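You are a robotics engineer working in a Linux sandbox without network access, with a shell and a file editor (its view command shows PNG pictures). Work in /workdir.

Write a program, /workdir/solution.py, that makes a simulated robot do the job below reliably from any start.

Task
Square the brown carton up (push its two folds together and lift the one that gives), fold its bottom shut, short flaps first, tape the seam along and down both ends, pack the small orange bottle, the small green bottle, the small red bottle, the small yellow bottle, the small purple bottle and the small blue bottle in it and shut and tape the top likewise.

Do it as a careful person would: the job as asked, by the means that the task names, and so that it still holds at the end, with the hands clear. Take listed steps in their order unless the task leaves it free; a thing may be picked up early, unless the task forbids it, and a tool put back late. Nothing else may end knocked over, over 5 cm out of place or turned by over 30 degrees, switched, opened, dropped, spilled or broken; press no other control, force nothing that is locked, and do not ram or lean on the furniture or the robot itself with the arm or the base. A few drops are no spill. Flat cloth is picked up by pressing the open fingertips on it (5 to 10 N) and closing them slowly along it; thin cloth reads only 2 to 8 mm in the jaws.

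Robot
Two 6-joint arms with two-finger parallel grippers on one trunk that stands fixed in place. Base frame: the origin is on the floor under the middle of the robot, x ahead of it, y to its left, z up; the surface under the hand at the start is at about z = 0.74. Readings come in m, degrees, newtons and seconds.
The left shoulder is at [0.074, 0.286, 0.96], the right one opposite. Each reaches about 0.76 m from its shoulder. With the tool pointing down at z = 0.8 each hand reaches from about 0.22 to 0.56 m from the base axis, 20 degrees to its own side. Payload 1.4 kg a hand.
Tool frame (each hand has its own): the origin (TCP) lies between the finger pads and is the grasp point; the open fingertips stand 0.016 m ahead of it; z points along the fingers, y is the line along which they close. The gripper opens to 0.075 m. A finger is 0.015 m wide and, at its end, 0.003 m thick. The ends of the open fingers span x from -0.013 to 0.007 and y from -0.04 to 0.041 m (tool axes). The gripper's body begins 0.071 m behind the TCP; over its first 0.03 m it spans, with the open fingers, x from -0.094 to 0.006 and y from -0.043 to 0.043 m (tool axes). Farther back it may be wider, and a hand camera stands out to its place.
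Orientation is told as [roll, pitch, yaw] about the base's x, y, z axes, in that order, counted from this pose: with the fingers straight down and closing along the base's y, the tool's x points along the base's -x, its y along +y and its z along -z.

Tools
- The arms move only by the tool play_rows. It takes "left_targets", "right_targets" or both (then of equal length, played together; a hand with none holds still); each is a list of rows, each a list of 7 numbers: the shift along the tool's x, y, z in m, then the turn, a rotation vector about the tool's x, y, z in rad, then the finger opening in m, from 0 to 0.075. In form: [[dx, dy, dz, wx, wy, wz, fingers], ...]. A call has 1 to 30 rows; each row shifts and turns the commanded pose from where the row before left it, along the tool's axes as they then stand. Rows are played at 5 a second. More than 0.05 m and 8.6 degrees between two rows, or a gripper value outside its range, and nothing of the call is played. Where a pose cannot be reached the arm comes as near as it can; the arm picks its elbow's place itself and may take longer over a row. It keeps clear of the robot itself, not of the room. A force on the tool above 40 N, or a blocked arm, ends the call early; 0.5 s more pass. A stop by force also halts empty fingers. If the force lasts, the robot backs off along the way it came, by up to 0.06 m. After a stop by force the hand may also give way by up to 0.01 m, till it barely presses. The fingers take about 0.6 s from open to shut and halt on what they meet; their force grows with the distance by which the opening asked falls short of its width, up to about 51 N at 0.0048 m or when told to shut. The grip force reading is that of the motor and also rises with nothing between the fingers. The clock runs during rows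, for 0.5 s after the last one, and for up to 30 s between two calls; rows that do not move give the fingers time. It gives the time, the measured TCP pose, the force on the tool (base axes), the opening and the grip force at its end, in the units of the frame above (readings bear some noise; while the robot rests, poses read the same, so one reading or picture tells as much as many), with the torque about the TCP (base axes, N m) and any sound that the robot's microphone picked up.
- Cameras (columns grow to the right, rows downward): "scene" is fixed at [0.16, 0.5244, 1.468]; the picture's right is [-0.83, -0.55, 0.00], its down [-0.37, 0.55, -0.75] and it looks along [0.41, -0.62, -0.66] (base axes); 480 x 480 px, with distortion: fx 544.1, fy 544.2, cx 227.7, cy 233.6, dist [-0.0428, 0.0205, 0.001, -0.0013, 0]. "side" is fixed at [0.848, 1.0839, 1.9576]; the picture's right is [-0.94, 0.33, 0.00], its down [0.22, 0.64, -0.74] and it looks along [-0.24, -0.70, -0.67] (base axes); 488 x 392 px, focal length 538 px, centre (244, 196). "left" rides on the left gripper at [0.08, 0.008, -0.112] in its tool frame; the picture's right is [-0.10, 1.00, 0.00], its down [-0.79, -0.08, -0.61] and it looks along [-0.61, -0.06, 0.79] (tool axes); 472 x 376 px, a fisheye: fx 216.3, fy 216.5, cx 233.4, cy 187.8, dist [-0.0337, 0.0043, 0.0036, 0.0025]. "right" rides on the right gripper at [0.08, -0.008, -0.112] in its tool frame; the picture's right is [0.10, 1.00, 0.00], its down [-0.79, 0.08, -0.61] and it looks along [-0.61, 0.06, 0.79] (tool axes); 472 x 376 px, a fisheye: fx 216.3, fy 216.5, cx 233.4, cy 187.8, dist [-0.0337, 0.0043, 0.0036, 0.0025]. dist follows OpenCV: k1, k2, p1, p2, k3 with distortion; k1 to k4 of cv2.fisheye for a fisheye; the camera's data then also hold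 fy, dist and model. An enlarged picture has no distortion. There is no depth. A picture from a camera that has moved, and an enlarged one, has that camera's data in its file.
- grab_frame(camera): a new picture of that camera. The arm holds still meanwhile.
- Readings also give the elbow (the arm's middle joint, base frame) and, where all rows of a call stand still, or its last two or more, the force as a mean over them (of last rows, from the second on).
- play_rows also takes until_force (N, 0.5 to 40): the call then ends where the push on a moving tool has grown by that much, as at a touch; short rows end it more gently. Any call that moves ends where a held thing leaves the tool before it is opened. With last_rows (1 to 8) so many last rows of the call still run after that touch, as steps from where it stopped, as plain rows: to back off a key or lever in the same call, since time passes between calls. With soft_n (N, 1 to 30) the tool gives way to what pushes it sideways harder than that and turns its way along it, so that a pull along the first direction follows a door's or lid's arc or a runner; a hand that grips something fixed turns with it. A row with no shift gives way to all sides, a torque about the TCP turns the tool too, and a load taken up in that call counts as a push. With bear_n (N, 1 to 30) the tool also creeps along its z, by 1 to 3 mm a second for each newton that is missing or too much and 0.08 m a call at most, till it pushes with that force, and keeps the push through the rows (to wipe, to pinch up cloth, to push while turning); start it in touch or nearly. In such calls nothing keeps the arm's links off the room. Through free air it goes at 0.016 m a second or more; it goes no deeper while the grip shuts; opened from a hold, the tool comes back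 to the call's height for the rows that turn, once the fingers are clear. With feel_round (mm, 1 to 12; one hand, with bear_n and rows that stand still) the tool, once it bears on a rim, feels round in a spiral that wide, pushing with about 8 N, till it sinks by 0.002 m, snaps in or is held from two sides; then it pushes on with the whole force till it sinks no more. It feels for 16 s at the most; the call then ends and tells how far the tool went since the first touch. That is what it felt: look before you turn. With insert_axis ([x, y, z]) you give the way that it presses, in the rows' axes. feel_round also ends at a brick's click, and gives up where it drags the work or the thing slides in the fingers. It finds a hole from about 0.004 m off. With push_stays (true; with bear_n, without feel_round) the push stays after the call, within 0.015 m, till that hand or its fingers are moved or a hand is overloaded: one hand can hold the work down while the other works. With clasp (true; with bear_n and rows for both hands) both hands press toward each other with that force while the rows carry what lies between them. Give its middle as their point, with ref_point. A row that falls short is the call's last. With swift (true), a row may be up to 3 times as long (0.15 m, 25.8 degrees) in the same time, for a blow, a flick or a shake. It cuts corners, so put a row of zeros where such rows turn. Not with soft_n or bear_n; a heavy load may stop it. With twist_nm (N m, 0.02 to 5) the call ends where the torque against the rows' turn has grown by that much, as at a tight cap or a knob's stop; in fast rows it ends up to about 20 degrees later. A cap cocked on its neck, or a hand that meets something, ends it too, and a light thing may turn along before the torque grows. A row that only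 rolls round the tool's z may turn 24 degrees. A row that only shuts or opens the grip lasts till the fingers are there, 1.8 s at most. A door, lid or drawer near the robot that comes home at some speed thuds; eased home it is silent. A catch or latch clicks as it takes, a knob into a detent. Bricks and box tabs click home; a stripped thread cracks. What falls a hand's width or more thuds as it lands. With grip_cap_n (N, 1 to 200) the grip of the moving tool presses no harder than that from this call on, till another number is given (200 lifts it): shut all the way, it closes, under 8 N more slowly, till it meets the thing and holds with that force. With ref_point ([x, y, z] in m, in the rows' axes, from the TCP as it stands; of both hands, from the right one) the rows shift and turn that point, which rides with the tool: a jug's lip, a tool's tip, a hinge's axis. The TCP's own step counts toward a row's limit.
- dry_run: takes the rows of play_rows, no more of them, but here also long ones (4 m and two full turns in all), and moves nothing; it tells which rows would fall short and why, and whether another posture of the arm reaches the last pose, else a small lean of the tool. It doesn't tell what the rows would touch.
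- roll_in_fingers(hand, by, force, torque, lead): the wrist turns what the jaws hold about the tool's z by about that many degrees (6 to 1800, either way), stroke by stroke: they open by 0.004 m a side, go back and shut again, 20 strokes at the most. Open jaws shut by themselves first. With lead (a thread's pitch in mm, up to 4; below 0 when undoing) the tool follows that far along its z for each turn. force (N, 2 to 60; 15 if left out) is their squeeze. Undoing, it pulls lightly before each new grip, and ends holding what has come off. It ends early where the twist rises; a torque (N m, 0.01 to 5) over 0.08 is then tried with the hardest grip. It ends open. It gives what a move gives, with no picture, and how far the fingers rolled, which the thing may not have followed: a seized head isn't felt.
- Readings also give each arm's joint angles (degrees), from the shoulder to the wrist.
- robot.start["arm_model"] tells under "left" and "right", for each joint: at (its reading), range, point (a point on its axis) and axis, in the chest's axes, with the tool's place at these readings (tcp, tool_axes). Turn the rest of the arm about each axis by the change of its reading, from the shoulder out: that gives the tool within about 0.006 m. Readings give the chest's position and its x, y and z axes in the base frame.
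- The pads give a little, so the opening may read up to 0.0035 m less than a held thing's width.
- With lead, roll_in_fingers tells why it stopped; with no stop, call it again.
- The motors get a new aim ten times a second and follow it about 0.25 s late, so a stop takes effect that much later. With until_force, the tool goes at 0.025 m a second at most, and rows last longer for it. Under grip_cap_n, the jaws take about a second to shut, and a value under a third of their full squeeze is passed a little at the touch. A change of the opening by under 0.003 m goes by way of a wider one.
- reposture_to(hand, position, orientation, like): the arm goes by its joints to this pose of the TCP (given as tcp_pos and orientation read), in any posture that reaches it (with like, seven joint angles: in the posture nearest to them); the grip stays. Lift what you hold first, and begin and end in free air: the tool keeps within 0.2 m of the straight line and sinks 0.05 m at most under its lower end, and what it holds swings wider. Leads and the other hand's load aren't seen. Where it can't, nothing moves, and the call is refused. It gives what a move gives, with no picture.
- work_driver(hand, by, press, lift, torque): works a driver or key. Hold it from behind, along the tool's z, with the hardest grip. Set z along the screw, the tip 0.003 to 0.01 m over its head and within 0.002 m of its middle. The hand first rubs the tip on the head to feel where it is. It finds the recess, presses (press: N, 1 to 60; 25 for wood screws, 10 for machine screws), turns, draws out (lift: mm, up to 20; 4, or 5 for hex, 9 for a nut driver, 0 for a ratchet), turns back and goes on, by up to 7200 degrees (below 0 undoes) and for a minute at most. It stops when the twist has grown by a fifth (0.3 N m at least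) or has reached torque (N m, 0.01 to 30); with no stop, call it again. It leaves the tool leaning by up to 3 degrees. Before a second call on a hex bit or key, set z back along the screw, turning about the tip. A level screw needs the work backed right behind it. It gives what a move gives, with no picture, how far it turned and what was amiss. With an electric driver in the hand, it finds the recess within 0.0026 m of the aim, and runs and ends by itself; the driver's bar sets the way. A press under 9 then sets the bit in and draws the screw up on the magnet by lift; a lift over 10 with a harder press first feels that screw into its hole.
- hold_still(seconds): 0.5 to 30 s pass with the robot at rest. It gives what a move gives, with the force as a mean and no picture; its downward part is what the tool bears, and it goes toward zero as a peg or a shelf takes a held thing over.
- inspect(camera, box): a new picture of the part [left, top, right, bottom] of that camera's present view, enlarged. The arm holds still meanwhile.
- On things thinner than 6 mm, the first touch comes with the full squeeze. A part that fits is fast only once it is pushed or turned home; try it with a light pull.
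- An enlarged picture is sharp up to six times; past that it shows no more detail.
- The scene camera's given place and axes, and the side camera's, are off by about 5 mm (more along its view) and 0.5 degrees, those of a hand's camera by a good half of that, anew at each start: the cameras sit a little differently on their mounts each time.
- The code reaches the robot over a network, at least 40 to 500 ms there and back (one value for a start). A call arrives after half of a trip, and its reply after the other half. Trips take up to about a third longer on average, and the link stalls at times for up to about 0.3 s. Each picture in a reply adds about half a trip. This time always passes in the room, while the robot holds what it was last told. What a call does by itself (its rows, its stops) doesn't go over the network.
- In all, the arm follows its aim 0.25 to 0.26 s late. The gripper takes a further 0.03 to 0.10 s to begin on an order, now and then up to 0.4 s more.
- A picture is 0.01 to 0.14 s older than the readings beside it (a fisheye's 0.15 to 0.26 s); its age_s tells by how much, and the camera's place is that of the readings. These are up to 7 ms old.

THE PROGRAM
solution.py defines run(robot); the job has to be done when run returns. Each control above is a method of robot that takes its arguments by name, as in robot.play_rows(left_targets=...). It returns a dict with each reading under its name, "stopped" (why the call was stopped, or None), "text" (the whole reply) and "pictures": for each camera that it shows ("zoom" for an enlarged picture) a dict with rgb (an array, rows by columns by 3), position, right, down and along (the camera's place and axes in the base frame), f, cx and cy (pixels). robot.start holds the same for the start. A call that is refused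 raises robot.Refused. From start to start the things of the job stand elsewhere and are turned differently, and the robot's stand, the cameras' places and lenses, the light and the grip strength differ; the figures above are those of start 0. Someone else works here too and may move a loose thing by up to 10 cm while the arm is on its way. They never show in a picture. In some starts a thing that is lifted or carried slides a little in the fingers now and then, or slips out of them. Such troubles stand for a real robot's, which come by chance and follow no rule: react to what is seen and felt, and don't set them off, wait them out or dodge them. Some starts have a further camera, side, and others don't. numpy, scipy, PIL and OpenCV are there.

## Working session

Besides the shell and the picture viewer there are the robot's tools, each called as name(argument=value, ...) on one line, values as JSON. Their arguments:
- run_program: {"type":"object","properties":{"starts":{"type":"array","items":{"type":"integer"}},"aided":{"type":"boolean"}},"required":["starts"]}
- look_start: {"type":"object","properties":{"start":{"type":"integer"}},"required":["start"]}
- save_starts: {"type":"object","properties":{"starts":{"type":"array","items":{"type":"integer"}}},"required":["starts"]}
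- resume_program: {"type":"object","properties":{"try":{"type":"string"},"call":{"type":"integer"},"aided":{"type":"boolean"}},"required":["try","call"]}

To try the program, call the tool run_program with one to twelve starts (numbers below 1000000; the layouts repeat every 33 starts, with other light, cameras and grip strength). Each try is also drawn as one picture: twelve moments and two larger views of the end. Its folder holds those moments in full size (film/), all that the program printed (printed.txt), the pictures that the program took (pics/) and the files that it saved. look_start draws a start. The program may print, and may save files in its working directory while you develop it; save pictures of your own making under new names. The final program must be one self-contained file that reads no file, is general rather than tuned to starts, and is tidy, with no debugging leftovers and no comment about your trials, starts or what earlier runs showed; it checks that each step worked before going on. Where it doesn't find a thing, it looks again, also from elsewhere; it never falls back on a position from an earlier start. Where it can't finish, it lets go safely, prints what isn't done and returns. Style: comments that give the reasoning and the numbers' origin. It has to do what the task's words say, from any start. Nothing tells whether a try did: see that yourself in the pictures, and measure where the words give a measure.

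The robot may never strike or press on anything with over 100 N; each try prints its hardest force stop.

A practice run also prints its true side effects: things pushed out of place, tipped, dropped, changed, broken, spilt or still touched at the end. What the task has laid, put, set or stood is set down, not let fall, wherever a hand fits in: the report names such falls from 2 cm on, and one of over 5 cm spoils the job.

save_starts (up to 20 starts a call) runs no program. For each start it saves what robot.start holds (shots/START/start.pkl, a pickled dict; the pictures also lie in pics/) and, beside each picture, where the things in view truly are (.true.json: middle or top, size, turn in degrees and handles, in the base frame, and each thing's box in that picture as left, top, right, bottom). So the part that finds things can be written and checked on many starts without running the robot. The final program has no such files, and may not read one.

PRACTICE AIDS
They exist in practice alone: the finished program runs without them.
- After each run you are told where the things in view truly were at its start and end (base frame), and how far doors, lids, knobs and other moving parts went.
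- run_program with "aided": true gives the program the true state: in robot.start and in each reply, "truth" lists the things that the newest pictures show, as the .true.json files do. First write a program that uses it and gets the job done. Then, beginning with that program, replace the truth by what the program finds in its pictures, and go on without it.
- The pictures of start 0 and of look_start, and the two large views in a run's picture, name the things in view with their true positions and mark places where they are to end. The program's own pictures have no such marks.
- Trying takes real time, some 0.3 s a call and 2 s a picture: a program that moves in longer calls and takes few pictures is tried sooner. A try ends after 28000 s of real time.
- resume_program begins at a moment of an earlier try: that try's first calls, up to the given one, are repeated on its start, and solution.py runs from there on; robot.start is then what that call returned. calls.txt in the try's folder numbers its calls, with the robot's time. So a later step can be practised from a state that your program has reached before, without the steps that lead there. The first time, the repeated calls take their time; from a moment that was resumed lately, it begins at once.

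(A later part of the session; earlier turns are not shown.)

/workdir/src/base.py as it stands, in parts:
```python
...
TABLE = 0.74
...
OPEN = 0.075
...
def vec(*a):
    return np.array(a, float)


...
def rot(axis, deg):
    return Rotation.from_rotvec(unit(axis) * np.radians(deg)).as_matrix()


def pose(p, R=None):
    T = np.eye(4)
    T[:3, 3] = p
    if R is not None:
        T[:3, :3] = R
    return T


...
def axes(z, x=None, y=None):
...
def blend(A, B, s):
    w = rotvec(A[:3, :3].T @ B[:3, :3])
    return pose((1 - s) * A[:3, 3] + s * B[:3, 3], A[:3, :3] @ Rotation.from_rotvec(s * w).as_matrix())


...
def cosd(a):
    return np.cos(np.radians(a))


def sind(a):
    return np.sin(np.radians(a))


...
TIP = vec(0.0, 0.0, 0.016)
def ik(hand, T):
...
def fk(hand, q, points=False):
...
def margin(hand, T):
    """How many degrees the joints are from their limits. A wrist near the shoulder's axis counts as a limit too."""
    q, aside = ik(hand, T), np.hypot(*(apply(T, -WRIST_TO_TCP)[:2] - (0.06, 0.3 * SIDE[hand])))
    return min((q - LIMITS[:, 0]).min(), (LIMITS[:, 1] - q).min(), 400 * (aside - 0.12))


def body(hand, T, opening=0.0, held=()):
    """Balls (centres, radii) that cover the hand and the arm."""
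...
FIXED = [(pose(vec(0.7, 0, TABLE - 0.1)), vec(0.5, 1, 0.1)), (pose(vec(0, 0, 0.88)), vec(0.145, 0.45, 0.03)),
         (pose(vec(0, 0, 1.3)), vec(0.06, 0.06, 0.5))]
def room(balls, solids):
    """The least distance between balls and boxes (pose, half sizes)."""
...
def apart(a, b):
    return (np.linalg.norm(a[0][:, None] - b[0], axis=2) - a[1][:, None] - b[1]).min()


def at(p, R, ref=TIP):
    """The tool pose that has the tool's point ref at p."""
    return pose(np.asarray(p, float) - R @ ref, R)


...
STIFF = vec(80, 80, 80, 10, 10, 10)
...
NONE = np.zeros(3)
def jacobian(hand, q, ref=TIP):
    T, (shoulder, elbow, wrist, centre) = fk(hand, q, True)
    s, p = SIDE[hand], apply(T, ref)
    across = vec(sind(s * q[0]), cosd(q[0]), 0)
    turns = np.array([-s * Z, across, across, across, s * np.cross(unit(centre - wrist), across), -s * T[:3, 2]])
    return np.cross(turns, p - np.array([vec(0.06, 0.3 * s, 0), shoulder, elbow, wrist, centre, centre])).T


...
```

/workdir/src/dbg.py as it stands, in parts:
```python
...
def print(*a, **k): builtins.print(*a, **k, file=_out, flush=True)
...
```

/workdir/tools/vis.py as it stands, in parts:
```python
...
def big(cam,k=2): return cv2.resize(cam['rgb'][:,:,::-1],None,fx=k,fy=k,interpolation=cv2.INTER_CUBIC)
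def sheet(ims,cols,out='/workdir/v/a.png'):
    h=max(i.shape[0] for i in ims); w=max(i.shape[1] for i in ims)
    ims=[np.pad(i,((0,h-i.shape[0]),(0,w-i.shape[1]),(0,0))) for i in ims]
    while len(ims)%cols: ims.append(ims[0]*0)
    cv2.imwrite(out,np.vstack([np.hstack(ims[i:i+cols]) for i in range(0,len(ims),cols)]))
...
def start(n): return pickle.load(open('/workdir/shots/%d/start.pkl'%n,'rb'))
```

View /workdir/v/a.png

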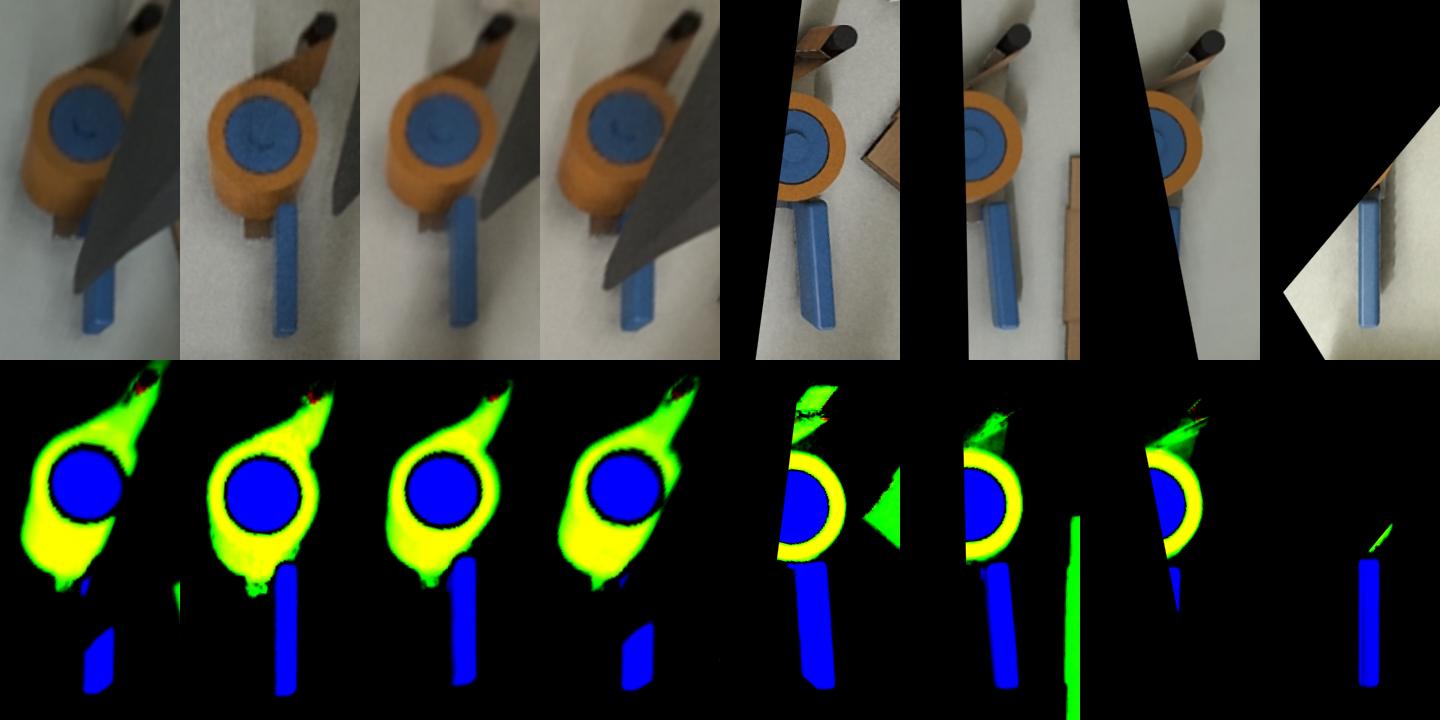

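```bash
cd /workdir; grep -h "look#" runs/*/out.txt | cut -c1-150 | awk '!s[$1$2$3]++' | head -24; sed -n '/^def stand/,/^def shut/p' runs/023_start26/solution.py; sed -n '/^def frame/,$p' runs/019_start26/solution.py; sed -n '/^def frame/,$p' runs/017_start26/solution.py | head -24; cat runs/017_start26/out.txt runs/019_start26/out.txt runs/022_start26/out.txt | cut -c1-190; ls -d runs/01[5-8]*
```

```text
  look#72 sl q[0.61 0.82] K(0.411 0.080 0.920; -119) 79 -5 1 -4 -3 0 1 0 0 err(3 -0 -0; 1) [-0.2  0.8  0.1  1.5  1.2 -0.1]
  look#78 sr q[0.64 0.72] K(0.422 0.083 0.921; -151) 80 -6 1 -0 -3 0 1 0 0 err(1 1 -3; -1) [-0.6  0.5  1.1  1.2 -0.3 -0.8]
  look#86 l q[0.71] K(0.405 0.095 0.921; -161) 88 93 1 -2 -2 0 1 0 0 err(1 -0 -3; 0) [-0.8  1.3 -0.   1.8  0.2 -0.3]
  look#79 sr q[0.63 0.87] K(0.420 0.083 0.923; -151) 80 -6 -0 -6 -5 0 1 0 0 err(-1 1 -0; -1) [-1.   0.1  0.9  1.4 -0.7 -1.3]
  look#89 l q[0.76] K(0.418 0.095 0.923; -161) 91 90 2 -6 -3 0 1 0 0 err(-6 -3 3; 0) [-0.2 -0.2  0.8  1.8  0.9 -0.5]
  look#90 l q[0.73] K(0.417 0.095 0.923; -160) 91 90 2 -7 -3 0 1 0 0 err(-6 -2 3; 1) [-0.2 -0.2  0.8  1.6  0.9 -0.6]
  look#106 r q[0.54] K(0.411 0.093 0.923; -163) 88 90 93 -7 -2 1 1 0 0 err(0 7 3; -3) [-1.4 -0.5  0.5  1.8 -1.6 -1.3]
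  look#118 l q[0.89] K(0.404 0.100 0.923; -161) 89 90 93 90 -2 1 1 0 1 err(-4 2 2; 3) [-0.  -0.   0.1  1.4  0.9 -0.7]
  look#129 sr q[0.89 0.69] K(0.405 0.081 0.922; -166) 87 90 90 51 44 1 1 1 1 err(-1 4 2; -1) [-1.  -0.3  0.3  2.5 -1.4 -0.7]
  look#161 s q[0.45] K(0.409 0.064 0.922; -172) 88 89 90 50 45 1 1 1 1 err(-4 4 2; 1)
  look#163 r q[0.87] K(0.406 0.059 0.922; -171) 87 89 88 49 42 1 1 1 1 err(-5 12 2; -2) [-0.7  0.1 -0.1  2.3 -1.1 -0.6]
  look#150 lr q[0.8  0.88] K(0.402 0.082 0.922; -166) 87 89 90 51 40 1 1 1 1 err(-5 4 2; -1) [-0.4  0.2  0.1  2.5  0.8 -1.2] [-1.1 -0.4  0.5  2.3 -1.3
  look#158 lr q[0.78 0.82] K(0.402 0.082 0.922; -163) 87 89 90 64 58 1 1 1 1 err(-8 1 1; -0) [-0.5 -0.  -0.4  2.8  0.9 -1.6] [-1.3 -0.6  0.5  2.8 -0.6
  look#159 r q[0.84] K(0.403 0.079 0.922; -165) 86 89 90 49 90 1 1 1 1 err(-4 4 2; -1) [-1.  -0.4  0.4  2.4 -1.  -2.1]
def stand(robot, A):
    F = frame(); u, v = F[:3, 0], F[:3, 1]
    H = lambda b: at(vec(.082 + .027 * sind(b), -.059 - .027 * cosd(b), .075), rot(Z, b) @ rot(X, 65) @ axes(-Z, x=-Y))
    A.play({'left': A.swing('left', at(vec(0.33, 0.33, 0.95), DOWN)), 'right': A.swing('right', shifted(F @ H(10), -0.05 * v + 0.09 * Z + 0.02 * u), 0.06)})
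    A.move('right', [shifted(F @ H(10), -0.05 * v + 0.02 * Z), F @ H(10)], speed=0.08); A.settle('right'); A.fingers('right', 0); state(A, 'grip', ['right'])
    M0 = F @ pose(0.0585 * Z); hold = inv(M0) @ F @ H(10)
    rows = []
    for s in np.linspace(0, 1, 10):
        a = 88 * s
        rows.append(pose(vec(*(M0[:2, 3] * (1 - s) + s * vec(0.40, 0.09)), TABLE + 0.012 + 0.0585 * cosd(a) + 0.118 * sind(a)), rot(Z, atan2d(u[1], u[0]) * (1 - s) - 130 * s) @ rot(X, -a)) @ hold)
    A.move('right', rows); state(A, 'up', ['right'])
    A.move('right', shifted(rows[-1], -0.012 * Z), speed=0.04); state(A, 'down', ['right'])
    A.fingers('right', 0.05); A.move('right', A.goal['right'] @ pose(-0.06 * Z)); A.move('right', at(vec(0.35, -0.1, 0.97), tool(40, -40, 45)))
    zoom(robot, 'side', vec(0.42, 0.09, 0.85), 0.2); A.fingers('right', 0); state(A, 'stood', [])
def shut(robot, A, K):
def frame():
    c = TRUTH['brown carton']; return pose(vec(*c['centre'][:2], TABLE), rot(Z, c['yaw']))
def run(robot):
    robot, A = begin(robot, (17, 15))
    u, v = frame()[:3, 0], frame()[:3, 1]
    P = lambda a, b, z: apply(frame(), vec(a, b, z))
    robot.hold_still(seconds=3)
    R = A.goal['left'][:3, :3]
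    RP = rot(u, 42) @ rot(v, -22) @ axes(-Z, x=-u)
    RG = rot(u, 25) @ rot(v, 25) @ axes(-Z, x=u)
    A.both(at(P(0.125, -0.125, 0.06), R), at(A.tip('right'), A.goal['right'][:3, :3]))
    A.both(at(P(0.06, -0.14, 0.06), RP), shifted(A.goal['right'], 0.08 * Z + 0.03 * u))
    A.both(at(P(0.055, -0.12, 0.025), RP), at(P(0.19, -0.095, 0.085), RG), grips=(0, 0.06))
    A.both(at(P(0.055, -0.087, 0.02), RP), at(P(0.165, -0.075, 0.025), RG), speed=0.08); A.settle('left'); state(A, 'pin?')
    A.move('left', at(P(0.055, -0.085, 0.002), RP), push=-12 * Z, speed=0.04); state(A, 'pin'); robot.grab_frame(camera='left')
    A.fingers('right', 0)
    p0 = A.tip('right')
    for a in (10, 20, 35, 50, 65, 80):
        out, nrm = u * cosd(a) + Z * sind(a), -u * sind(a) + Z * cosd(a)
        f = 4 * nrm * min(1, a / 14)
        A.both(None, at(p0 + 0.11 * (out - u), RG), (-14 * Z - (f @ u) * u * 0.5, f), speed=0.04); state(A, 'w%d' % a)
    zoom(robot, 'side', P(0.05, 0, 0.05), 0.2); robot.grab_frame(camera='left')
    A.last = robot.hold_still(seconds=2); state(A, 'held')
    for a in (65, 50):
        A.both(None, at(p0 + 0.11 * (u * cosd(a) + Z * sind(a) - u), RG), (-9 * Z, NONE), speed=0.06); state(A, 'b%d' % a)
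    A.fingers('right', 0.05); A.last = robot.hold_still(seconds=1); state(A, 'released')
def frame():
    c = TRUTH['brown carton']; return pose(vec(*c['centre'][:2], TABLE), rot(Z, c['yaw']))
def either(h, p, R):
    return max((R, R @ rot(Z, 180)), key=lambda R: margin(h, at(p, R)))
def open_up(robot, A, V=0):
    u, v = frame()[:3, 0], frame()[:3, 1]
    P = lambda a, b, z: apply(frame(), vec(a, b, z))
    RL = lambda l: rot(v, -l) @ axes(-Z, x=-v)
    RR = lambda l: rot(v, l) @ axes(-Z, x=-v)
    uu = 0.125
    hold = P(uu, 0.015, 0.01); RH = rot(u, 8) @ RR(30)
    R = rot(u, 28) @ rot(v, -15) @ axes(-Z, x=-u)
    A.play({'left': A.swing('left', at(P(uu, -0.135, 0.12), R), 0), 'right': A.swing('right', at(hold + 0.15 * Z + 0.05 * u, RH), 0)})
    A.both(at(P(uu, -0.133, 0.025), R), at(hold + 0.02 * Z, RH)); A.settle(*HANDS, within=0.003)
    A.both(at(P(uu, -0.133, 0), R), at(hold, RH), (-3 * Z, -6 * Z), speed=0.04); state(A, 'down')
    A.move('right', at(hold - 0.03 * v, RH), push=-4 * Z - 3 * v, speed=0.03); state(A, 'dragged')
    A.both(at(A.tip('left'), R), at(A.tip('right'), RH), (3 * v, -13 * Z - v), speed=0.03); state(A, 'in')
    p0 = A.tip('left')
    for a in (10, 20, 35, 50, 70, 90, 105):
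        out, nrm = -v * cosd(a) + Z * sind(a), v * sind(a) + Z * cosd(a)
        A.move('left', at(p0 + 0.055 * (out + v) + 0.006 * Z * sind(a), R), push=3 * nrm * min(1, a / 25) - 4 * out * cosd(a), speed=0.04); state(A, 'a%d' % a, ['left'])
    robot.grab_frame(camera='left')
    A.both(at(P(uu, -0.11, 0.07), R), at(A.tip('right'), RH)); state(A, 'off', [])
    A.both(at(P(0.055, -0.11, 0.07), R), at(hold + 0.12 * Z + 0.05 * u, RH)); state(A, 'later', [])
down #6 | l e(-5 6 7; 1 0 -0) F(-7.5 2.2 17.1) w0.0 | r e(7 6 29; 1 -2 -0) F(-1.5 0.3 17.1) w0.0 | C [0.453, 0.131, 0.742] y-90 t0 lw2
dragged #7 | l e(-5 6 7; 1 0 -0) F(-7.9 2.0 17.1) w0.0 | r e(11 1 5; 0 -2 -1) F(6.2 0.5 4.4) w0.0 | C [0.445, 0.129, 0.745] y-92 t2 lw2
in #8 | l e(1 1 3; 1 -1 0) F(-1.9 -1.9 1.1) w0.0 | r e(-0 -3 -4; -1 0 0) F(0.2 -0.3 12.0) w0.0 | C [0.445, 0.129, 0.745] y-92 t2 lw2
a10 #9 | l e(1 -0 -4; -0 0 0) F(-3.8 0.1 -2.7) w0.0 | C [0.445, 0.129, 0.745] y-92 t2 bB-5 lw2
a20 #10 | l e(0 0 -7; 0 1 0) F(-3.4 -0.5 -5.0) w0.0 | C [0.446, 0.129, 0.745] y-92 t2 bB-13 lw2
a35 #11 | l e(-2 2 -10; 0 1 0) F(-4.2 -0.8 -4.6) w0.0 | C [0.448, 0.13, 0.745] y-93 t2 bB-21 fT1 lw2
a50 #12 | l e(-7 3 -13; 1 2 -0) F(-4.1 -0.5 -4.9) w0.0 | C [0.45, 0.13, 0.745] y-93 t2 bB-31 fT1 lw2
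a70 #13 | l e(-13 7 -17; 2 4 -1) F(-5.6 0.1 -3.0) w0.0 | C [0.455, 0.131, 0.745] y-95 t2 bB-43 fT1 lw2
a90 #14 | l e(-17 6 -10; 2 4 -0) F(-8.1 2.7 4.1) w0.0 | C [0.456, 0.131, 0.745] y-95 t2 bB-62 fT1 lw2
a105 #15 | l e(-9 5 -3; 1 2 -0) F(-5.7 1.7 0.8) w0.0 | C [0.456, 0.131, 0.745] y-95 t2 bB-88 fT1 lw2
off #17 | C [0.456, 0.131, 0.745] y-95 t2 bB-44 fT1 lw2
later #18 | C [0.456, 0.131, 0.742] y-95 t0 bB-44 fT1 lw2
pin? #21 | l e(1 -1 1; -0 -0 -0) F(-1.4 1.1 1.3) w0.0 | r e(-0 -2 2; -1 -0 0) F(-1.4 -1.4 2.3) w59.7 | C [0.462, 0.133, 0.745] y-96 t2 bB-50 fT1 lw2
pin #22 | l e(8 -8 10; -1 -3 -1) F(-4.1 0.8 17.4) w0.0 | r e(1 -1 2; -0 -0 -0) F(-2.9 -3.3 6.7) w59.7 | C [0.474, 0.126, 0.743] y-99 t1 bB-53 fT1 lw2
w10 #25 | l e(9 -8 8; -1 -3 -0) F(-1.1 1.1 16.4) w0.0 | r e(5 -1 1; 1 -0 -2) F(-1.5 -1.6 -2.3) w2.7 | C [0.475, 0.13, 0.742] y-97 t0 bB-66 fT1 lw12
w20 #26 | l e(10 -8 8; -1 -3 -0) F(-1.2 1.1 15.3) w0.0 | r e(6 1 4; 1 -1 -2) F(-1.3 -2.1 -3.7) w2.7 | C [0.476, 0.13, 0.742] y-97 t0 bB-66 fT1 lw23
w35 #27 | l e(11 -8 9; -1 -3 -0) F(-1.6 1.8 16.5) w0.0 | r e(7 3 3; 2 -1 -2) F(-0.6 -1.8 -3.6) w2.7 | C [0.476, 0.13, 0.742] y-97 t0 bB-65 fT1 lw38
w50 #28 | l e(10 -10 9; -1 -3 -1) F(-3.2 1.5 17.5) w0.0 | r e(7 4 1; 2 -1 -2) F(0.4 -1.6 -4.6) w2.7 | C [0.476, 0.131, 0.742] y-97 t0 bB-65 fT1 lw53
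w65 #29 | l e(11 -10 9; -1 -3 -1) F(-3.5 2.3 19.2) w0.0 | r e(7 4 -1; 2 -1 -2) F(0.3 -3.2 -5.6) w2.7 | C [0.476, 0.131, 0.742] y-96 t1 bB-65 fT1 lw67
w80 #30 | l e(11 -10 9; -2 -3 -1) F(-4.2 2.7 17.2) w0.0 | r e(8 1 -2; 2 0 -2) F(-0.2 -5.5 -3.9) w2.6 | C [0.476, 0.131, 0.742] y-96 t0 bB-66 fT1 lw80
      > the left forearm leant on something, up to 17 N
held #34 | l e(11 -10 9; -2 -3 -1) F(-2.9 1.4 19.0) w0.0 | r e(8 1 -2; 2 0 -2) F(1.4 -8.3 -3.3) w2.6 | C [0.476, 0.131, 0.742] y-96 t0 bB-66 fT1 lw80 rT1
      > the left forearm leant on something, up to 6 N
b65 #35 | l e(13 -7 10; -1 -3 -1) F(-3.4 2.1 13.8) w0.0 | r e(5 4 -0; 2 -1 -2) F(1.4 0.7 -2.1) w2.6 | C [0.476, 0.131, 0.744] y-96 t2 bB-67 fB2 fT1 lw68 rT1
      > the left forearm leant on something, up to 7 N
b50 #36 | l e(13 -7 10; -1 -3 -1) F(-2.1 1.4 13.3) w0.0 | r e(6 3 1; 2 -0 -2) F(1.8 2.3 -1.8) w2.7 | C [0.476, 0.131, 0.743] y-96 t1 bB-67 fB2 fT1 lw53 rT1
released #38 | l e(13 -7 10; -1 -3 -1) F(-2.4 0.8 12.0) w0.0 | r e(6 3 1; 1 -1 0) F(1.1 1.0 -0.2) w50.5 | C [0.476, 0.131, 0.742] y-96 t0 bB-50 fT1 lw41 rT1
w60 #28 | l e(11 -9 10; -1 -3 -1) F(-4.6 2.9 16.6) w0.0 | r e(5 -5 -6; -2 -2 -2) F(-0.5 -1.8 -4.4) w2.6 | C [0.475, 0.131, 0.742] y-96 t0 bB-76 fT1 lw51
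w80 #29 | l e(12 -10 11; -1 -3 -1) F(-3.1 2.3 13.6) w0.0 | r e(3 -8 1; -3 -2 -1) F(-2.5 -4.4 3.2) w2.7 | C [0.475, 0.131, 0.742] y-96 t0 bB-84 fT1 lw67
w100 #30 | l e(12 -10 12; -1 -3 -1) F(-1.6 3.0 11.2) w0.0 | r e(2 5 11; 1 -1 0) F(-2.8 -4.4 4.4) w2.6 | C [0.475, 0.131, 0.742] y-96 t0 bB-90 fT1 lw93 rB-9
w115 #31 | l e(13 -10 12; -1 -3 -1) F(-3.2 2.8 12.2) w0.0 | r e(1 6 16; 1 -2 0) F(-2.1 -3.9 5.3) w2.6 | C [0.475, 0.131, 0.742] y-96 t0 bB-94 fT1 lw108 rB-22
w #32 | l e(14 -8 13; -1 -4 -0) F(-2.9 2.1 9.7) w0.0 | r e(2 6 14; 1 -1 -0) F(-1.0 0.8 12.3) w2.6 | C [0.475, 0.131, 0.742] y-96 t0 bB-93 fT1 lw114 rB-25
out #33 | l e(7 1 11; -0 -3 1) F(0.0 -0.1 0.1) w0.0 | r e(3 10 12; 2 -2 0) F(-0.9 2.7 10.1) w2.6 | C [0.475, 0.131, 0.742] y-96 t1 bB-93 fT1 lw118 rB-9
w135 #34 | r e(2 15 11; 4 -2 2) F(-1.1 0.9 5.6) w2.6 | C [0.477, 0.13, 0.746] y-93 t3 bB-88 fT1 lw135 rB-9
w150 #35 | r e(6 16 35; 5 -2 2) F(-3.6 -5.7 12.3) w2.6 | C [0.483, 0.139, 0.751] y-95 t7 bB-84 fT1 lB2 lw135 rB-9
w165 #36 | r e(16 31 58; 9 -5 2) F(-3.5 -4.3 12.5) w2.6 | C [0.497, 0.163, 0.753] y-96 t8 bB-81 fT1 lB2 lw135 rB-9
!! 58.3 stopped in row 2 (right hand): the arm was blocked; the commanded pose is now the measured one []
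w176 #37 | r e(0 0 0; 0 0 0) F(-2.0 -2.1 4.7) w2.6 | C [0.505, 0.177, 0.754] y-97 t9 bB-80 fT1 lB2 lw135 rB-9
up #40 | r e(11 12 18; 3 -4 1) F(2.0 1.4 2.3) w2.6 | C [0.48, 0.123, 0.746] y-95 t3 bB-85 fT1 lB1 lw135 rB-9 rT1
released #42 | C [0.486, 0.126, 0.742] y-94 t0 bB-53 fT1 lB1 lw135 rB-9 rT1
free #43 | C [0.486, 0.126, 0.742] y-94 t0 bB-53 fT1 lB1 lw88 rB-9 rT1
runs/015_start104
runs/016_start104
runs/017_start26
runs/018_start26
```

```bash
cd /workdir
cd tools; cat > a.py <<'E'
from vis import *
def ff(h,T,f,ref=TIP):
    q=ik(h,T); return fk(h,q+np.degrees(jacobian(h,q,ref).T@f/STIFF))
def rep(fr):
    o=[9e9]*5
    for L,wl,fl,R,wr,fr_ in fr:
        for k,(a,b) in enumerate(((L,R),(None if L is None else ff('left',L,fl),ff('right',R,fr_)))):
            B=body('right',b,wr); o[1]=min(o[1],margin('right',b)); o[4]=min(o[4],1000*room(B,FIXED[1:]))
            if a is not None: A=body('left',a,wl); o[0]=min(o[0],margin('left',a)); o[2+k]=min(o[2+k],1000*apart(A,B)); o[4]=min(o[4],1000*room(A,FIXED[1:]))
    return 'jl %3.0f jr %3.0f aa %3.0f cmd %3.0f plate %3.0f'%tuple(min(x,999) for x in o)
def scoop(F,lean=35,inp=30,uu=.155,pin=(.11,.03),pl=(12,30,0)):
    R=rot(X,lean)@rot(Y,inp)@axes(-Z,x=X); fr=[]
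    L=F@at(vec(*pin,.01),rot(X,pl[0])@rot(Y,-pl[1])@rot(Z,pl[2])@axes(-Z,x=-X))
    for a in (0,30,60,100):
        out=-Y*cosd(a)+Z*sind(a); n=Y*sind(a)+Z*cosd(a)
        fr.append((L,0,-12*Z,F@at(vec(uu,-.063,0)+(.052+.02*(a==0))*out,R,TIP+.03*Y),.06,F[:3,:3]@n*5*(a>0)))
    return fr
for yaw in (-50,-70,-90,-110,-130):
    for x,y in ((.40,.07),(.45,.03),(.45,.12),(.54,.07),(.54,.15)):
        print(yaw,x,y,rep(scoop(pose(vec(x,y,TABLE),rot(Z,yaw)))))
def opening(K,inp=30,fa=50,ll=20,share=0):
    fr=[]
    for a in (2,30,60,90,135):
        k=K@pose(vec(.055*cosd(a),.055*sind(a)-.055,0)*(1-2*share)); c=vec(cosd(a),sind(a),0); n=K[:3,:3]@vec(-sind(a),cosd(a),0)*5*(a>2)
        L=k@at(-.055*c+vec(.055,-.002,.033),rot(Y,ll)@axes(-Z,x=X))
        R=k@pose(.055*c+.045*X,rot(X,-fa))@at(vec(0,.002,.028),rot(Y,inp)@axes(-Z,x=X))
        fr.append((L,0,-n,R,0,n))
        if a==2: fr.append((L@pose(-.05*Z),.04,NONE,R,0,NONE))
    return fr
for yaw in (-120,-140,-155,-180,-200):
    for x,y,sh in ((.41,.03,0),(.41,.08,0),(.38,.08,.5)):
        for ll in (20,35): print(yaw,x,y,sh,ll,rep(opening(pose(vec(x,y,.921),rot(Z,yaw)),ll=ll,share=sh)))
E
python3 a.py
```

```text
-50 0.4 0.07 jl  65 jr  -2 aa   4 cmd  17 plate  94
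-50 0.45 0.03 jl  47 jr -12 aa   4 cmd  16 plate  69
-50 0.45 0.12 jl  62 jr   5 aa   4 cmd  20 plate  91
-50 0.54 0.07 jl -18 jr  -7 aa   4 cmd  28 plate  39
-50 0.54 0.15 jl  35 jr   5 aa   4 cmd  23 plate  65
-70 0.4 0.07 jl  67 jr  19 aa   4 cmd  25 plate  64
-70 0.45 0.03 jl  52 jr  21 aa   4 cmd  26 plate  73
-70 0.45 0.12 jl  64 jr  34 aa   4 cmd  31 plate  94
-70 0.54 0.07 jl  11 jr  23 aa   4 cmd  33 plate  40
-70 0.54 0.15 jl  42 jr  33 aa   4 cmd  35 plate  71
-90 0.4 0.07 jl  69 jr  11 aa   4 cmd  23 plate   9
-90 0.45 0.03 jl  56 jr  13 aa   4 cmd  22 plate  32
-90 0.45 0.12 jl  61 jr  28 aa   4 cmd  18 plate  39
-90 0.54 0.07 jl  25 jr  37 aa   4 cmd  18 plate  53
-90 0.54 0.15 jl  48 jr  49 aa   4 cmd  10 plate  76
-110 0.4 0.07 jl  51 jr  26 aa   4 cmd  20 plate -34
-110 0.45 0.03 jl  51 jr  20 aa   4 cmd  15 plate  -0
-110 0.45 0.12 jl  42 jr  41 aa   4 cmd  15 plate  -0
-110 0.54 0.07 jl  33 jr  40 aa   4 cmd   9 plate  60
-110 0.54 0.15 jl  32 jr  58 aa   4 cmd   9 plate  74
-130 0.4 0.07 jl  30 jr  41 aa   4 cmd  15 plate -55
-130 0.45 0.03 jl  30 jr  38 aa   4 cmd  14 plate -26
-130 0.45 0.12 jl  19 jr  42 aa   4 cmd  10 plate -26
-130 0.54 0.07 jl  18 jr  49 aa   4 cmd  11 plate  64
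-130 0.54 0.15 jl   9 jr  46 aa   4 cmd   7 plate  59
-120 0.41 0.03 0 20 jl -18 jr -82 aa  43 cmd  -5 plate  66
-120 0.41 0.03 0 35 jl -39 jr -82 aa  18 cmd -20 plate  66
-120 0.41 0.08 0 20 jl  -9 jr -114 aa  45 cmd  33 plate  63
-120 0.41 0.08 0 35 jl -20 jr -114 aa  18 cmd  18 plate  63
-120 0.38 0.08 0.5 20 jl  -9 jr  -6 aa  34 cmd  14 plate  67
-120 0.38 0.08 0.5 35 jl -17 jr  -6 aa   9 cmd -11 plate  67
-140 0.41 0.03 0 20 jl  -2 jr  33 aa  45 cmd  45 plate  77
-140 0.41 0.03 0 35 jl  -5 jr  33 aa  27 cmd  27 plate  77
-140 0.41 0.08 0 20 jl   3 jr  35 aa  45 cmd  45 plate  77
-140 0.41 0.08 0 35 jl   2 jr  35 aa  30 cmd  30 plate  77
-140 0.38 0.08 0.5 20 jl   2 jr  36 aa  45 cmd  45 plate 109
-140 0.38 0.08 0.5 35 jl   3 jr  36 aa  30 cmd  30 plate  81
-155 0.41 0.03 0 20 jl   7 jr  34 aa  45 cmd  45 plate  53
-155 0.41 0.03 0 35 jl  12 jr  34 aa  30 cmd  30 plate  53
-155 0.41 0.08 0 20 jl  11 jr  39 aa  45 cmd  45 plate  53
-155 0.41 0.08 0 35 jl  17 jr  39 aa  30 cmd  30 plate  53
-155 0.38 0.08 0.5 20 jl   9 jr  44 aa  45 cmd  45 plate  73
-155 0.38 0.08 0.5 35 jl  17 jr  44 aa  30 cmd  30 plate  70
-180 0.41 0.03 0 20 jl  19 jr  27 aa  45 cmd  45 plate  42
-180 0.41 0.03 0 35 jl  34 jr  27 aa  30 cmd  30 plate  42
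-180 0.41 0.08 0 20 jl  21 jr  34 aa  45 cmd  45 plate  40
-180 0.41 0.08 0 35 jl  37 jr  34 aa  30 cmd  30 plate  40
-180 0.38 0.08 0.5 20 jl  18 jr  32 aa  45 cmd  45 plate  45
-180 0.38 0.08 0.5 35 jl  36 jr  32 aa  30 cmd  30 plate  45
-200 0.41 0.03 0 20 jl  23 jr  29 aa  45 cmd  45 plate  32
-200 0.41 0.03 0 35 jl  44 jr  29 aa  30 cmd  30 plate  32
-200 0.41 0.08 0 20 jl  24 jr  27 aa  45 cmd  45 plate  32
-200 0.41 0.08 0 35 jl  44 jr  27 aa  30 cmd  30 plate  32
-200 0.38 0.08 0.5 20 jl  22 jr  30 aa  45 cmd  45 plate  33
-200 0.38 0.08 0.5 35 jl  39 jr  30 aa  30 cmd  30 plate  33
```

```bash
cd /workdir/tools; sed -i '/^for yaw in (-50/,/scoop(pose/d; /^for yaw in (-120/,$d' a.py; cp a.py q.py; cat >> a.py <<'E'
def scoopL(F,lean=35,inp=22,uu=.115,pin=(.135,.035),pl=(8,32,0),w=.06):
    R=rot(X,lean)@rot(Y,-inp)@axes(-Z,x=-X); fr=[]
    P=F@at(vec(*pin,.01),rot(X,pl[0])@rot(Y,pl[1])@rot(Z,pl[2])@axes(-Z,x=X))
    for a in (0,30,60,100):
        out=-Y*cosd(a)+Z*sind(a); n=Y*sind(a)+Z*cosd(a)
        fr.append((F@at(vec(uu,-.063,0)+(.052+.02*(a==0))*out,R,TIP-w/2*Y),w,F[:3,:3]@n*5*(a>0),P,0,-12*Z))
    return fr
F=pose(vec(.45,.08,TABLE),rot(Z,-90))
for pl in ((8,32,0),(8,32,-45),(8,32,-90),(0,36,0),(-10,35,0)):
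  for w in (.06,.035): print(pl,w,rep(scoopL(F,pl=pl,w=w)))
def standup(F,K,inp=30):
    H=lambda fa:pose(vec(.1,.002,0),rot(X,-fa))@at(vec(0,.002,.028),rot(Y,inp)@axes(-Z,x=X))
    K0=F@pose(vec(.055,-.0625,.0055),rot(X,90))
    return [(None,0,0,K0@H(62)@pose(-.05*Z),.06,NONE),(None,0,0,K0@H(62),0,NONE)],[(None,0,0,blend(K0@H(62),K@H(52),s),0,NONE) for s in (.2,.4,.6,.8,1)]
for yaw in (-55,-70,-85,-100,-115):
    for x,y in ((.41,.07),(.45,.03),(.45,.12),(.49,.05),(.54,.07),(.54,.15)):
        F=pose(vec(x,y,TABLE),rot(Z,yaw)); a,b=standup(F,pose(vec(.35,.1,.921),rot(Z,-165)))
        print(yaw,x,y,rep(scoopL(F,w=.04,pl=(0,36,0))),'| grip',rep(a)[7:13],rep(a)[-9:],'| up',rep(b)[7:13],rep(b)[-9:])
E
python3 a.py
```

```text
(8, 32, 0) 0.06 jl  49 jr  55 aa -17 cmd   0 plate  52
(8, 32, 0) 0.035 jl  48 jr  55 aa   1 cmd  -8 plate  40
(8, 32, -45) 0.06 jl  49 jr  60 aa  22 cmd   3 plate  52
(8, 32, -45) 0.035 jl  48 jr  60 aa  33 cmd  10 plate  40
(8, 32, -90) 0.06 jl  49 jr  60 aa  38 cmd  45 plate  52
(8, 32, -90) 0.035 jl  48 jr  60 aa  55 cmd  39 plate  40
(0, 36, 0) 0.06 jl  49 jr  55 aa  -2 cmd   0 plate  52
(0, 36, 0) 0.035 jl  48 jr  55 aa  20 cmd   5 plate  40
(-10, 35, 0) 0.06 jl  49 jr  39 aa  20 cmd  11 plate  52
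(-10, 35, 0) 0.035 jl  48 jr  39 aa  44 cmd  10 plate  40
-55 0.41 0.07 jl  49 jr -48 aa -42 cmd  28 plate  44 | grip jr   3 plate 126 | up jr  34 plate  48
-55 0.45 0.03 jl  36 jr -115 aa -36 cmd  50 plate  47 | grip jr  -6 plate 120 | up jr  33 plate  48
-55 0.45 0.12 jl  52 jr -187 aa -10 cmd -11 plate -18 | grip jr  10 plate 115 | up jr  34 plate  48
-55 0.49 0.05 jl  35 jr -231 aa -45 cmd -48 plate -39 | grip jr  -3 plate 110 | up jr  34 plate  48
-55 0.54 0.07 jl  19 jr -383 aa   8 cmd -31 plate  46 | grip jr  -1 plate  96 | up jr  34 plate  48
-55 0.54 0.15 jl  55 jr -460 aa  16 cmd  67 plate  41 | grip jr  10 plate  88 | up jr  34 plate  48
-70 0.41 0.07 jl  55 jr  31 aa  16 cmd   3 plate  50 | grip jr  27 plate 134 | up jr  34 plate  36
-70 0.45 0.03 jl  56 jr  20 aa  16 cmd  -7 plate  64 | grip jr  17 plate 133 | up jr  34 plate  43
-70 0.45 0.12 jl  60 jr -20 aa  16 cmd   3 plate  43 | grip jr  33 plate 128 | up jr  34 plate  43
-70 0.49 0.05 jl  59 jr -66 aa  -1 cmd  16 plate  48 | grip jr  19 plate 125 | up jr  34 plate  48
-70 0.54 0.07 jl  52 jr -203 aa  16 cmd  21 plate -64 | grip jr  21 plate 115 | up jr  34 plate  48
-70 0.54 0.15 jl  67 jr -264 aa  16 cmd  42 plate  43 | grip jr  31 plate 108 | up jr  34 plate  48
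-85 0.41 0.07 jl  52 jr  49 aa  16 cmd   3 plate  15 | grip jr  21 plate  83 | up jr  31 plate  25
-85 0.45 0.03 jl  64 jr  42 aa  16 cmd   3 plate  53 | grip jr  26 plate 115 | up jr  34 plate  32
-85 0.45 0.12 jl  44 jr  48 aa  16 cmd   7 plate  48 | grip jr  35 plate 116 | up jr  34 plate  32
-85 0.49 0.05 jl  67 jr  38 aa  16 cmd   7 plate  77 | grip jr  37 plate 134 | up jr  34 plate  40
-85 0.54 0.07 jl  66 jr -31 aa  16 cmd  14 plate  48 | grip jr  43 plate 125 | up jr  34 plate  48
-85 0.54 0.15 jl  52 jr -85 aa  16 cmd  83 plate  43 | grip jr  53 plate 117 | up jr  34 plate  48
-100 0.41 0.07 jl  35 jr  59 aa  16 cmd   8 plate  -4 | grip jr  18 plate  42 | up jr  29 plate  19
-100 0.45 0.03 jl  48 jr  56 aa  16 cmd   7 plate  34 | grip jr  18 plate  73 | up jr  29 plate  25
-100 0.45 0.12 jl  28 jr  61 aa  16 cmd  10 plate  29 | grip jr  33 plate  76 | up jr  34 plate  25
-100 0.49 0.05 jl  49 jr  57 aa  16 cmd   6 plate  60 | grip jr  28 plate 103 | up jr  34 plate  31
-100 0.54 0.07 jl  52 jr  50 aa  16 cmd  10 plate  81 | grip jr  41 plate 130 | up jr  34 plate  39
-100 0.54 0.15 jl  38 jr  36 aa  16 cmd  18 plate  65 | grip jr  53 plate 120 | up jr  34 plate  39
-115 0.41 0.07 jl  20 jr  45 aa  16 cmd  18 plate  -8 | grip jr  28 plate   7 | up jr  34 plate   7
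-115 0.45 0.03 jl  33 jr  52 aa  16 cmd  14 plate  28 | grip jr  23 plate  41 | up jr  32 plate  21
-115 0.45 0.12 jl  16 jr  62 aa  16 cmd  22 plate  24 | grip jr  42 plate  41 | up jr  34 plate  21
-115 0.49 0.05 jl  35 jr  64 aa  16 cmd  15 plate  53 | grip jr  32 plate  73 | up jr  34 plate  26
-115 0.54 0.07 jl  38 jr  64 aa  16 cmd  20 plate  94 | grip jr  43 plate 116 | up jr  34 plate  33
-115 0.54 0.15 jl  29 jr  59 aa  16 cmd  29 plate  86 | grip jr  60 plate 101 | up jr  34 plate  33
```

```bash
cd /workdir; for r in 039 040; do sed -n '/^def run/,$p' runs/${r}_start26/solution.py | tail -n +6; cut -c1-150 runs/${r}_start26/out.txt | grep -v "^ *>" | sed 's/| C.*//' ; done;  sed -n '/^def run/,$p' runs/041_start26/solution.py | tail -n +6
```

```text
        e = Q()[:3, 0]
        def pics(s): zoom(robot, 'scene', apply(Q(), s * X), 0.11); zoom(robot, 'side', apply(Q(), s * X), 0.11)
        where = lambda: apply(inv(Q()), A.tip('left'))
        s0 = where()[0]
        for z in np.arange(0.003, 0.04, 0.005):
            A.move('left', U(-0.0955, z, -5), push=3 * e, speed=0.03); state(A, 'up %s' % where().round(3), ['left'])
            if where()[0] > s0 + 0.013: break
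        A.move('left', U(-0.065, 0.018, -5), push=-8 * Z, speed=0.02); state(A, 'top', ['left'])
        A.follow({'left': A.path('left', U(-0.045, 0.018, -5), push=-10 * Z, speed=0.02)}); state(A, 'top', ['left'])
        pics(-0.06); robot.grab_frame(camera='right')
        A.move('right', A.goal['right'] @ pose(-0.04 * Z), speed=0.03); state(A, 'let go', ['left'])
        A.travel('right', Q() @ at(vec(0.0, -0.13, 0.02), rot(Z, 55) @ rot(Y, -20) @ DOWN))
        A.move('left', U(0.0, 0.018, 5), push=-10 * Z, speed=0.03); state(A, 'top', ['left'])
        A.move('left', U(0.04, 0.018, 15), push=-10 * Z, speed=0.03); state(A, 'top', ['left'])
        pics(0); robot.grab_frame(camera='right'); A.fingers('left', 0); state(A, 'end')
    except Trouble: zoom(robot, 'side', vec(0.42, 0.09, 0.9), 0.3)
up [-0.091  0.001  0.004] #195 | l e(4 3 1; 0 -1 0) F(-3.0 -0.6 -5.7) w21.8 
up [-0.07   0.001  0.021] #196 | l e(25 8 13; -0 -5 3) F(-0.1 1.0 -5.4) w21.8 
top #197 | l e(2 0 -3; 0 -0 0) F(-1.4 1.7 3.0) w21.8 
top #198 | l e(-12 -3 -4; -0 2 -2) F(-2.4 -0.6 5.7) w21.8 
let go #204 | l e(-10 -2 -4; -0 2 -2) F(-1.4 0.7 5.7) w21.8 
top #206 | l e(-18 -1 -5; -0 3 -2) F(-1.6 0.3 5.4) w21.8 
top #207 | l e(-23 -0 -5; -0 4 -2) F(-3.0 -0.6 4.6) w21.8 
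end #211 | l e(-23 -0 -5; -0 4 -2) F(-2.2 -0.7 4.9) w21.8 | r e(3 -2 6; 0 -0 -0) F(-0.8 -0.4 -0.3) w72.5 
        e = Q()[:3, 0]
        def pics(s): zoom(robot, 'side', apply(Q(), vec(s, 0, -0.02)), 0.1); robot.grab_frame(camera='right')
        where = lambda: apply(inv(Q()), A.tip('left'))
        A.move('left', U(0.06, 0.016, 52), push=-7 * Z + 2 * e, speed=0.03, spin=15); state(A, 'lean', ['left'])
        R = Q() @ at(vec(-0.02, -0.04, 0.0035), rot(Z, 70) @ rot(Y, -35) @ DOWN)
        A.fingers('right', 0); A.travel('right', shifted(R, 0.015 * Z)); A.settle('right'); A.move('right', R, push=-14 * Z, speed=0.03); state(A, 'holder')
        z0 = where()[2]
        for s in np.arange(0.08, 0.125, 0.006):
            A.move('left', U(s, 0.013, 52), push=-3 * Z + 2 * e, speed=0.03); state(A, 'edge %s' % where().round(3), ['left'])
            if where()[2] < z0 - 0.012: break
        A.both(U(0.097, -0.015, 52), None, (-6 * e - 2 * Z, -14 * Z + 3 * e), speed=0.02); state(A, 'wall %s' % where().round(3))
        pics(0.08)
        for z in (-0.04, -0.07):
            A.move('left', U(0.097, z, 52), push=-6 * e - 2 * Z, speed=0.03); state(A, 'down %s' % where().round(3), ['left'])
        pics(0.08)
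        for lean in (40, 28, 16):
            T = Q() @ at(vec(0.085, -0.046, 0)[[0, 2, 1]], upright(0, 0, lean)[:3, :3], vec(0.131, -0.025, 0)) @ WORK_GRIP
            A.move('left', T, push=-6 * e - 2 * Z, speed=0.03, spin=15); state(A, 'tilt %s' % where().round(3), ['left'])
        pics(0.08)
        A.both(shifted(T, 0.03 * e), None, (NONE, -14 * Z), speed=0.02); state(A, 'off %s' % where().round(3), ['left'])
        pics(0.08); A.fingers('left', 0); state(A, 'end')
    except Trouble: zoom(robot, 'side', vec(0.42, 0.09, 0.9), 0.3)
lean #212 | l e(13 8 -4; 1 -4 1) F(-3.4 -0.8 2.4) w21.8 
holder #218 | l e(14 8 -5; 1 -4 2) F(-2.9 0.4 2.4) w21.8 | r e(-9 -4 1; -1 1 0) F(-2.1 -0.7 20.0) w0.0 
edge [ 0.105  0.004 -0.004] #219 | l e(23 10 -16; 2 -6 2) F(-2.7 0.1 -4.7) w21.8 
wall [ 0.091  0.007 -0.019] #220 | l e(-7 5 -4; 0 -1 -2) F(1.9 0.2 -3.3) w21.8 | r e(-7 -5 1; -1 1 -0) F(-4.9 -2.2 17.8) w0.0 
down [ 0.091  0.008 -0.041] #224 | l e(-8 6 -1; 0 -1 -2) F(5.5 1.2 -2.8) w21.8 
down [ 0.09   0.007 -0.071] #225 | l e(-8 5 -1; 0 -0 -2) F(5.5 1.1 -2.8) w21.8 
tilt [ 0.088  0.007 -0.073] #228 | l e(-12 4 -1; -1 4 1) F(9.9 2.4 -2.0) w21.8 
tilt [ 0.1    0.007 -0.064] #229 | l e(-5 6 4; -1 2 1) F(8.9 3.0 1.2) w21.8 
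tilt [ 0.108  0.003 -0.051] #230 | l e(0 3 13; -1 1 2) F(9.3 2.8 2.6) w21.8 
off [ 0.134  0.006 -0.063] #233 | l e(-5 5 1; 0 1 -0) F(-3.0 0.4 -4.7) w21.8 
end #236 | l e(-4 5 1; 0 0 -0) F(-2.5 -0.1 -4.2) w21.8 | r e(-10 -3 1; -0 2 -0) F(-1.0 -1.3 18.6) w0.0 
        def pics(): zoom(robot, 'side', apply(Q(), vec(0.13, 0, -0.07)), 0.075)
        where = lambda: apply(inv(Q()), A.tip('left'))
        for s, z, lean in ((0.15, -0.09, 16), (0.17, -0.11, 16), (0.19, -0.14, 10), (0.2, -0.145, 0), (0.24, -0.145, -20)):
            A.move('left', U(s, z, lean), speed=0.03, spin=20); state(A, 'at %s' % where().round(3), ['left']); pics()
        robot.grab_frame(camera='right'); A.fingers('left', 0); state(A, 'end')
    except Trouble: zoom(robot, 'side', vec(0.42, 0.09, 0.9), 0.3)
```

```bash
cd /workdir/tools; python3 - <<'E'
from vis import *
s=start(26); print([n for n in range(33) if 'side' in start(n)['pictures']])
sheet([big(s['pictures']['scene'],1),big(s['pictures']['side'],1),big(start(0)['pictures']['side'],1)],3)
print(s['pictures']['scene']['rgb'].shape,s['pictures']['side']['rgb'].shape)
E
```

```text
[0, 1, 2, 3, 4, 5, 6, 7, 8, 9, 10, 11, 12, 13, 14, 15, 16, 17, 18, 19, 20, 21, 22, 23, 24, 25, 26, 27, 28, 29, 30, 31, 32]
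(480, 480, 3) (392, 488, 3)
```

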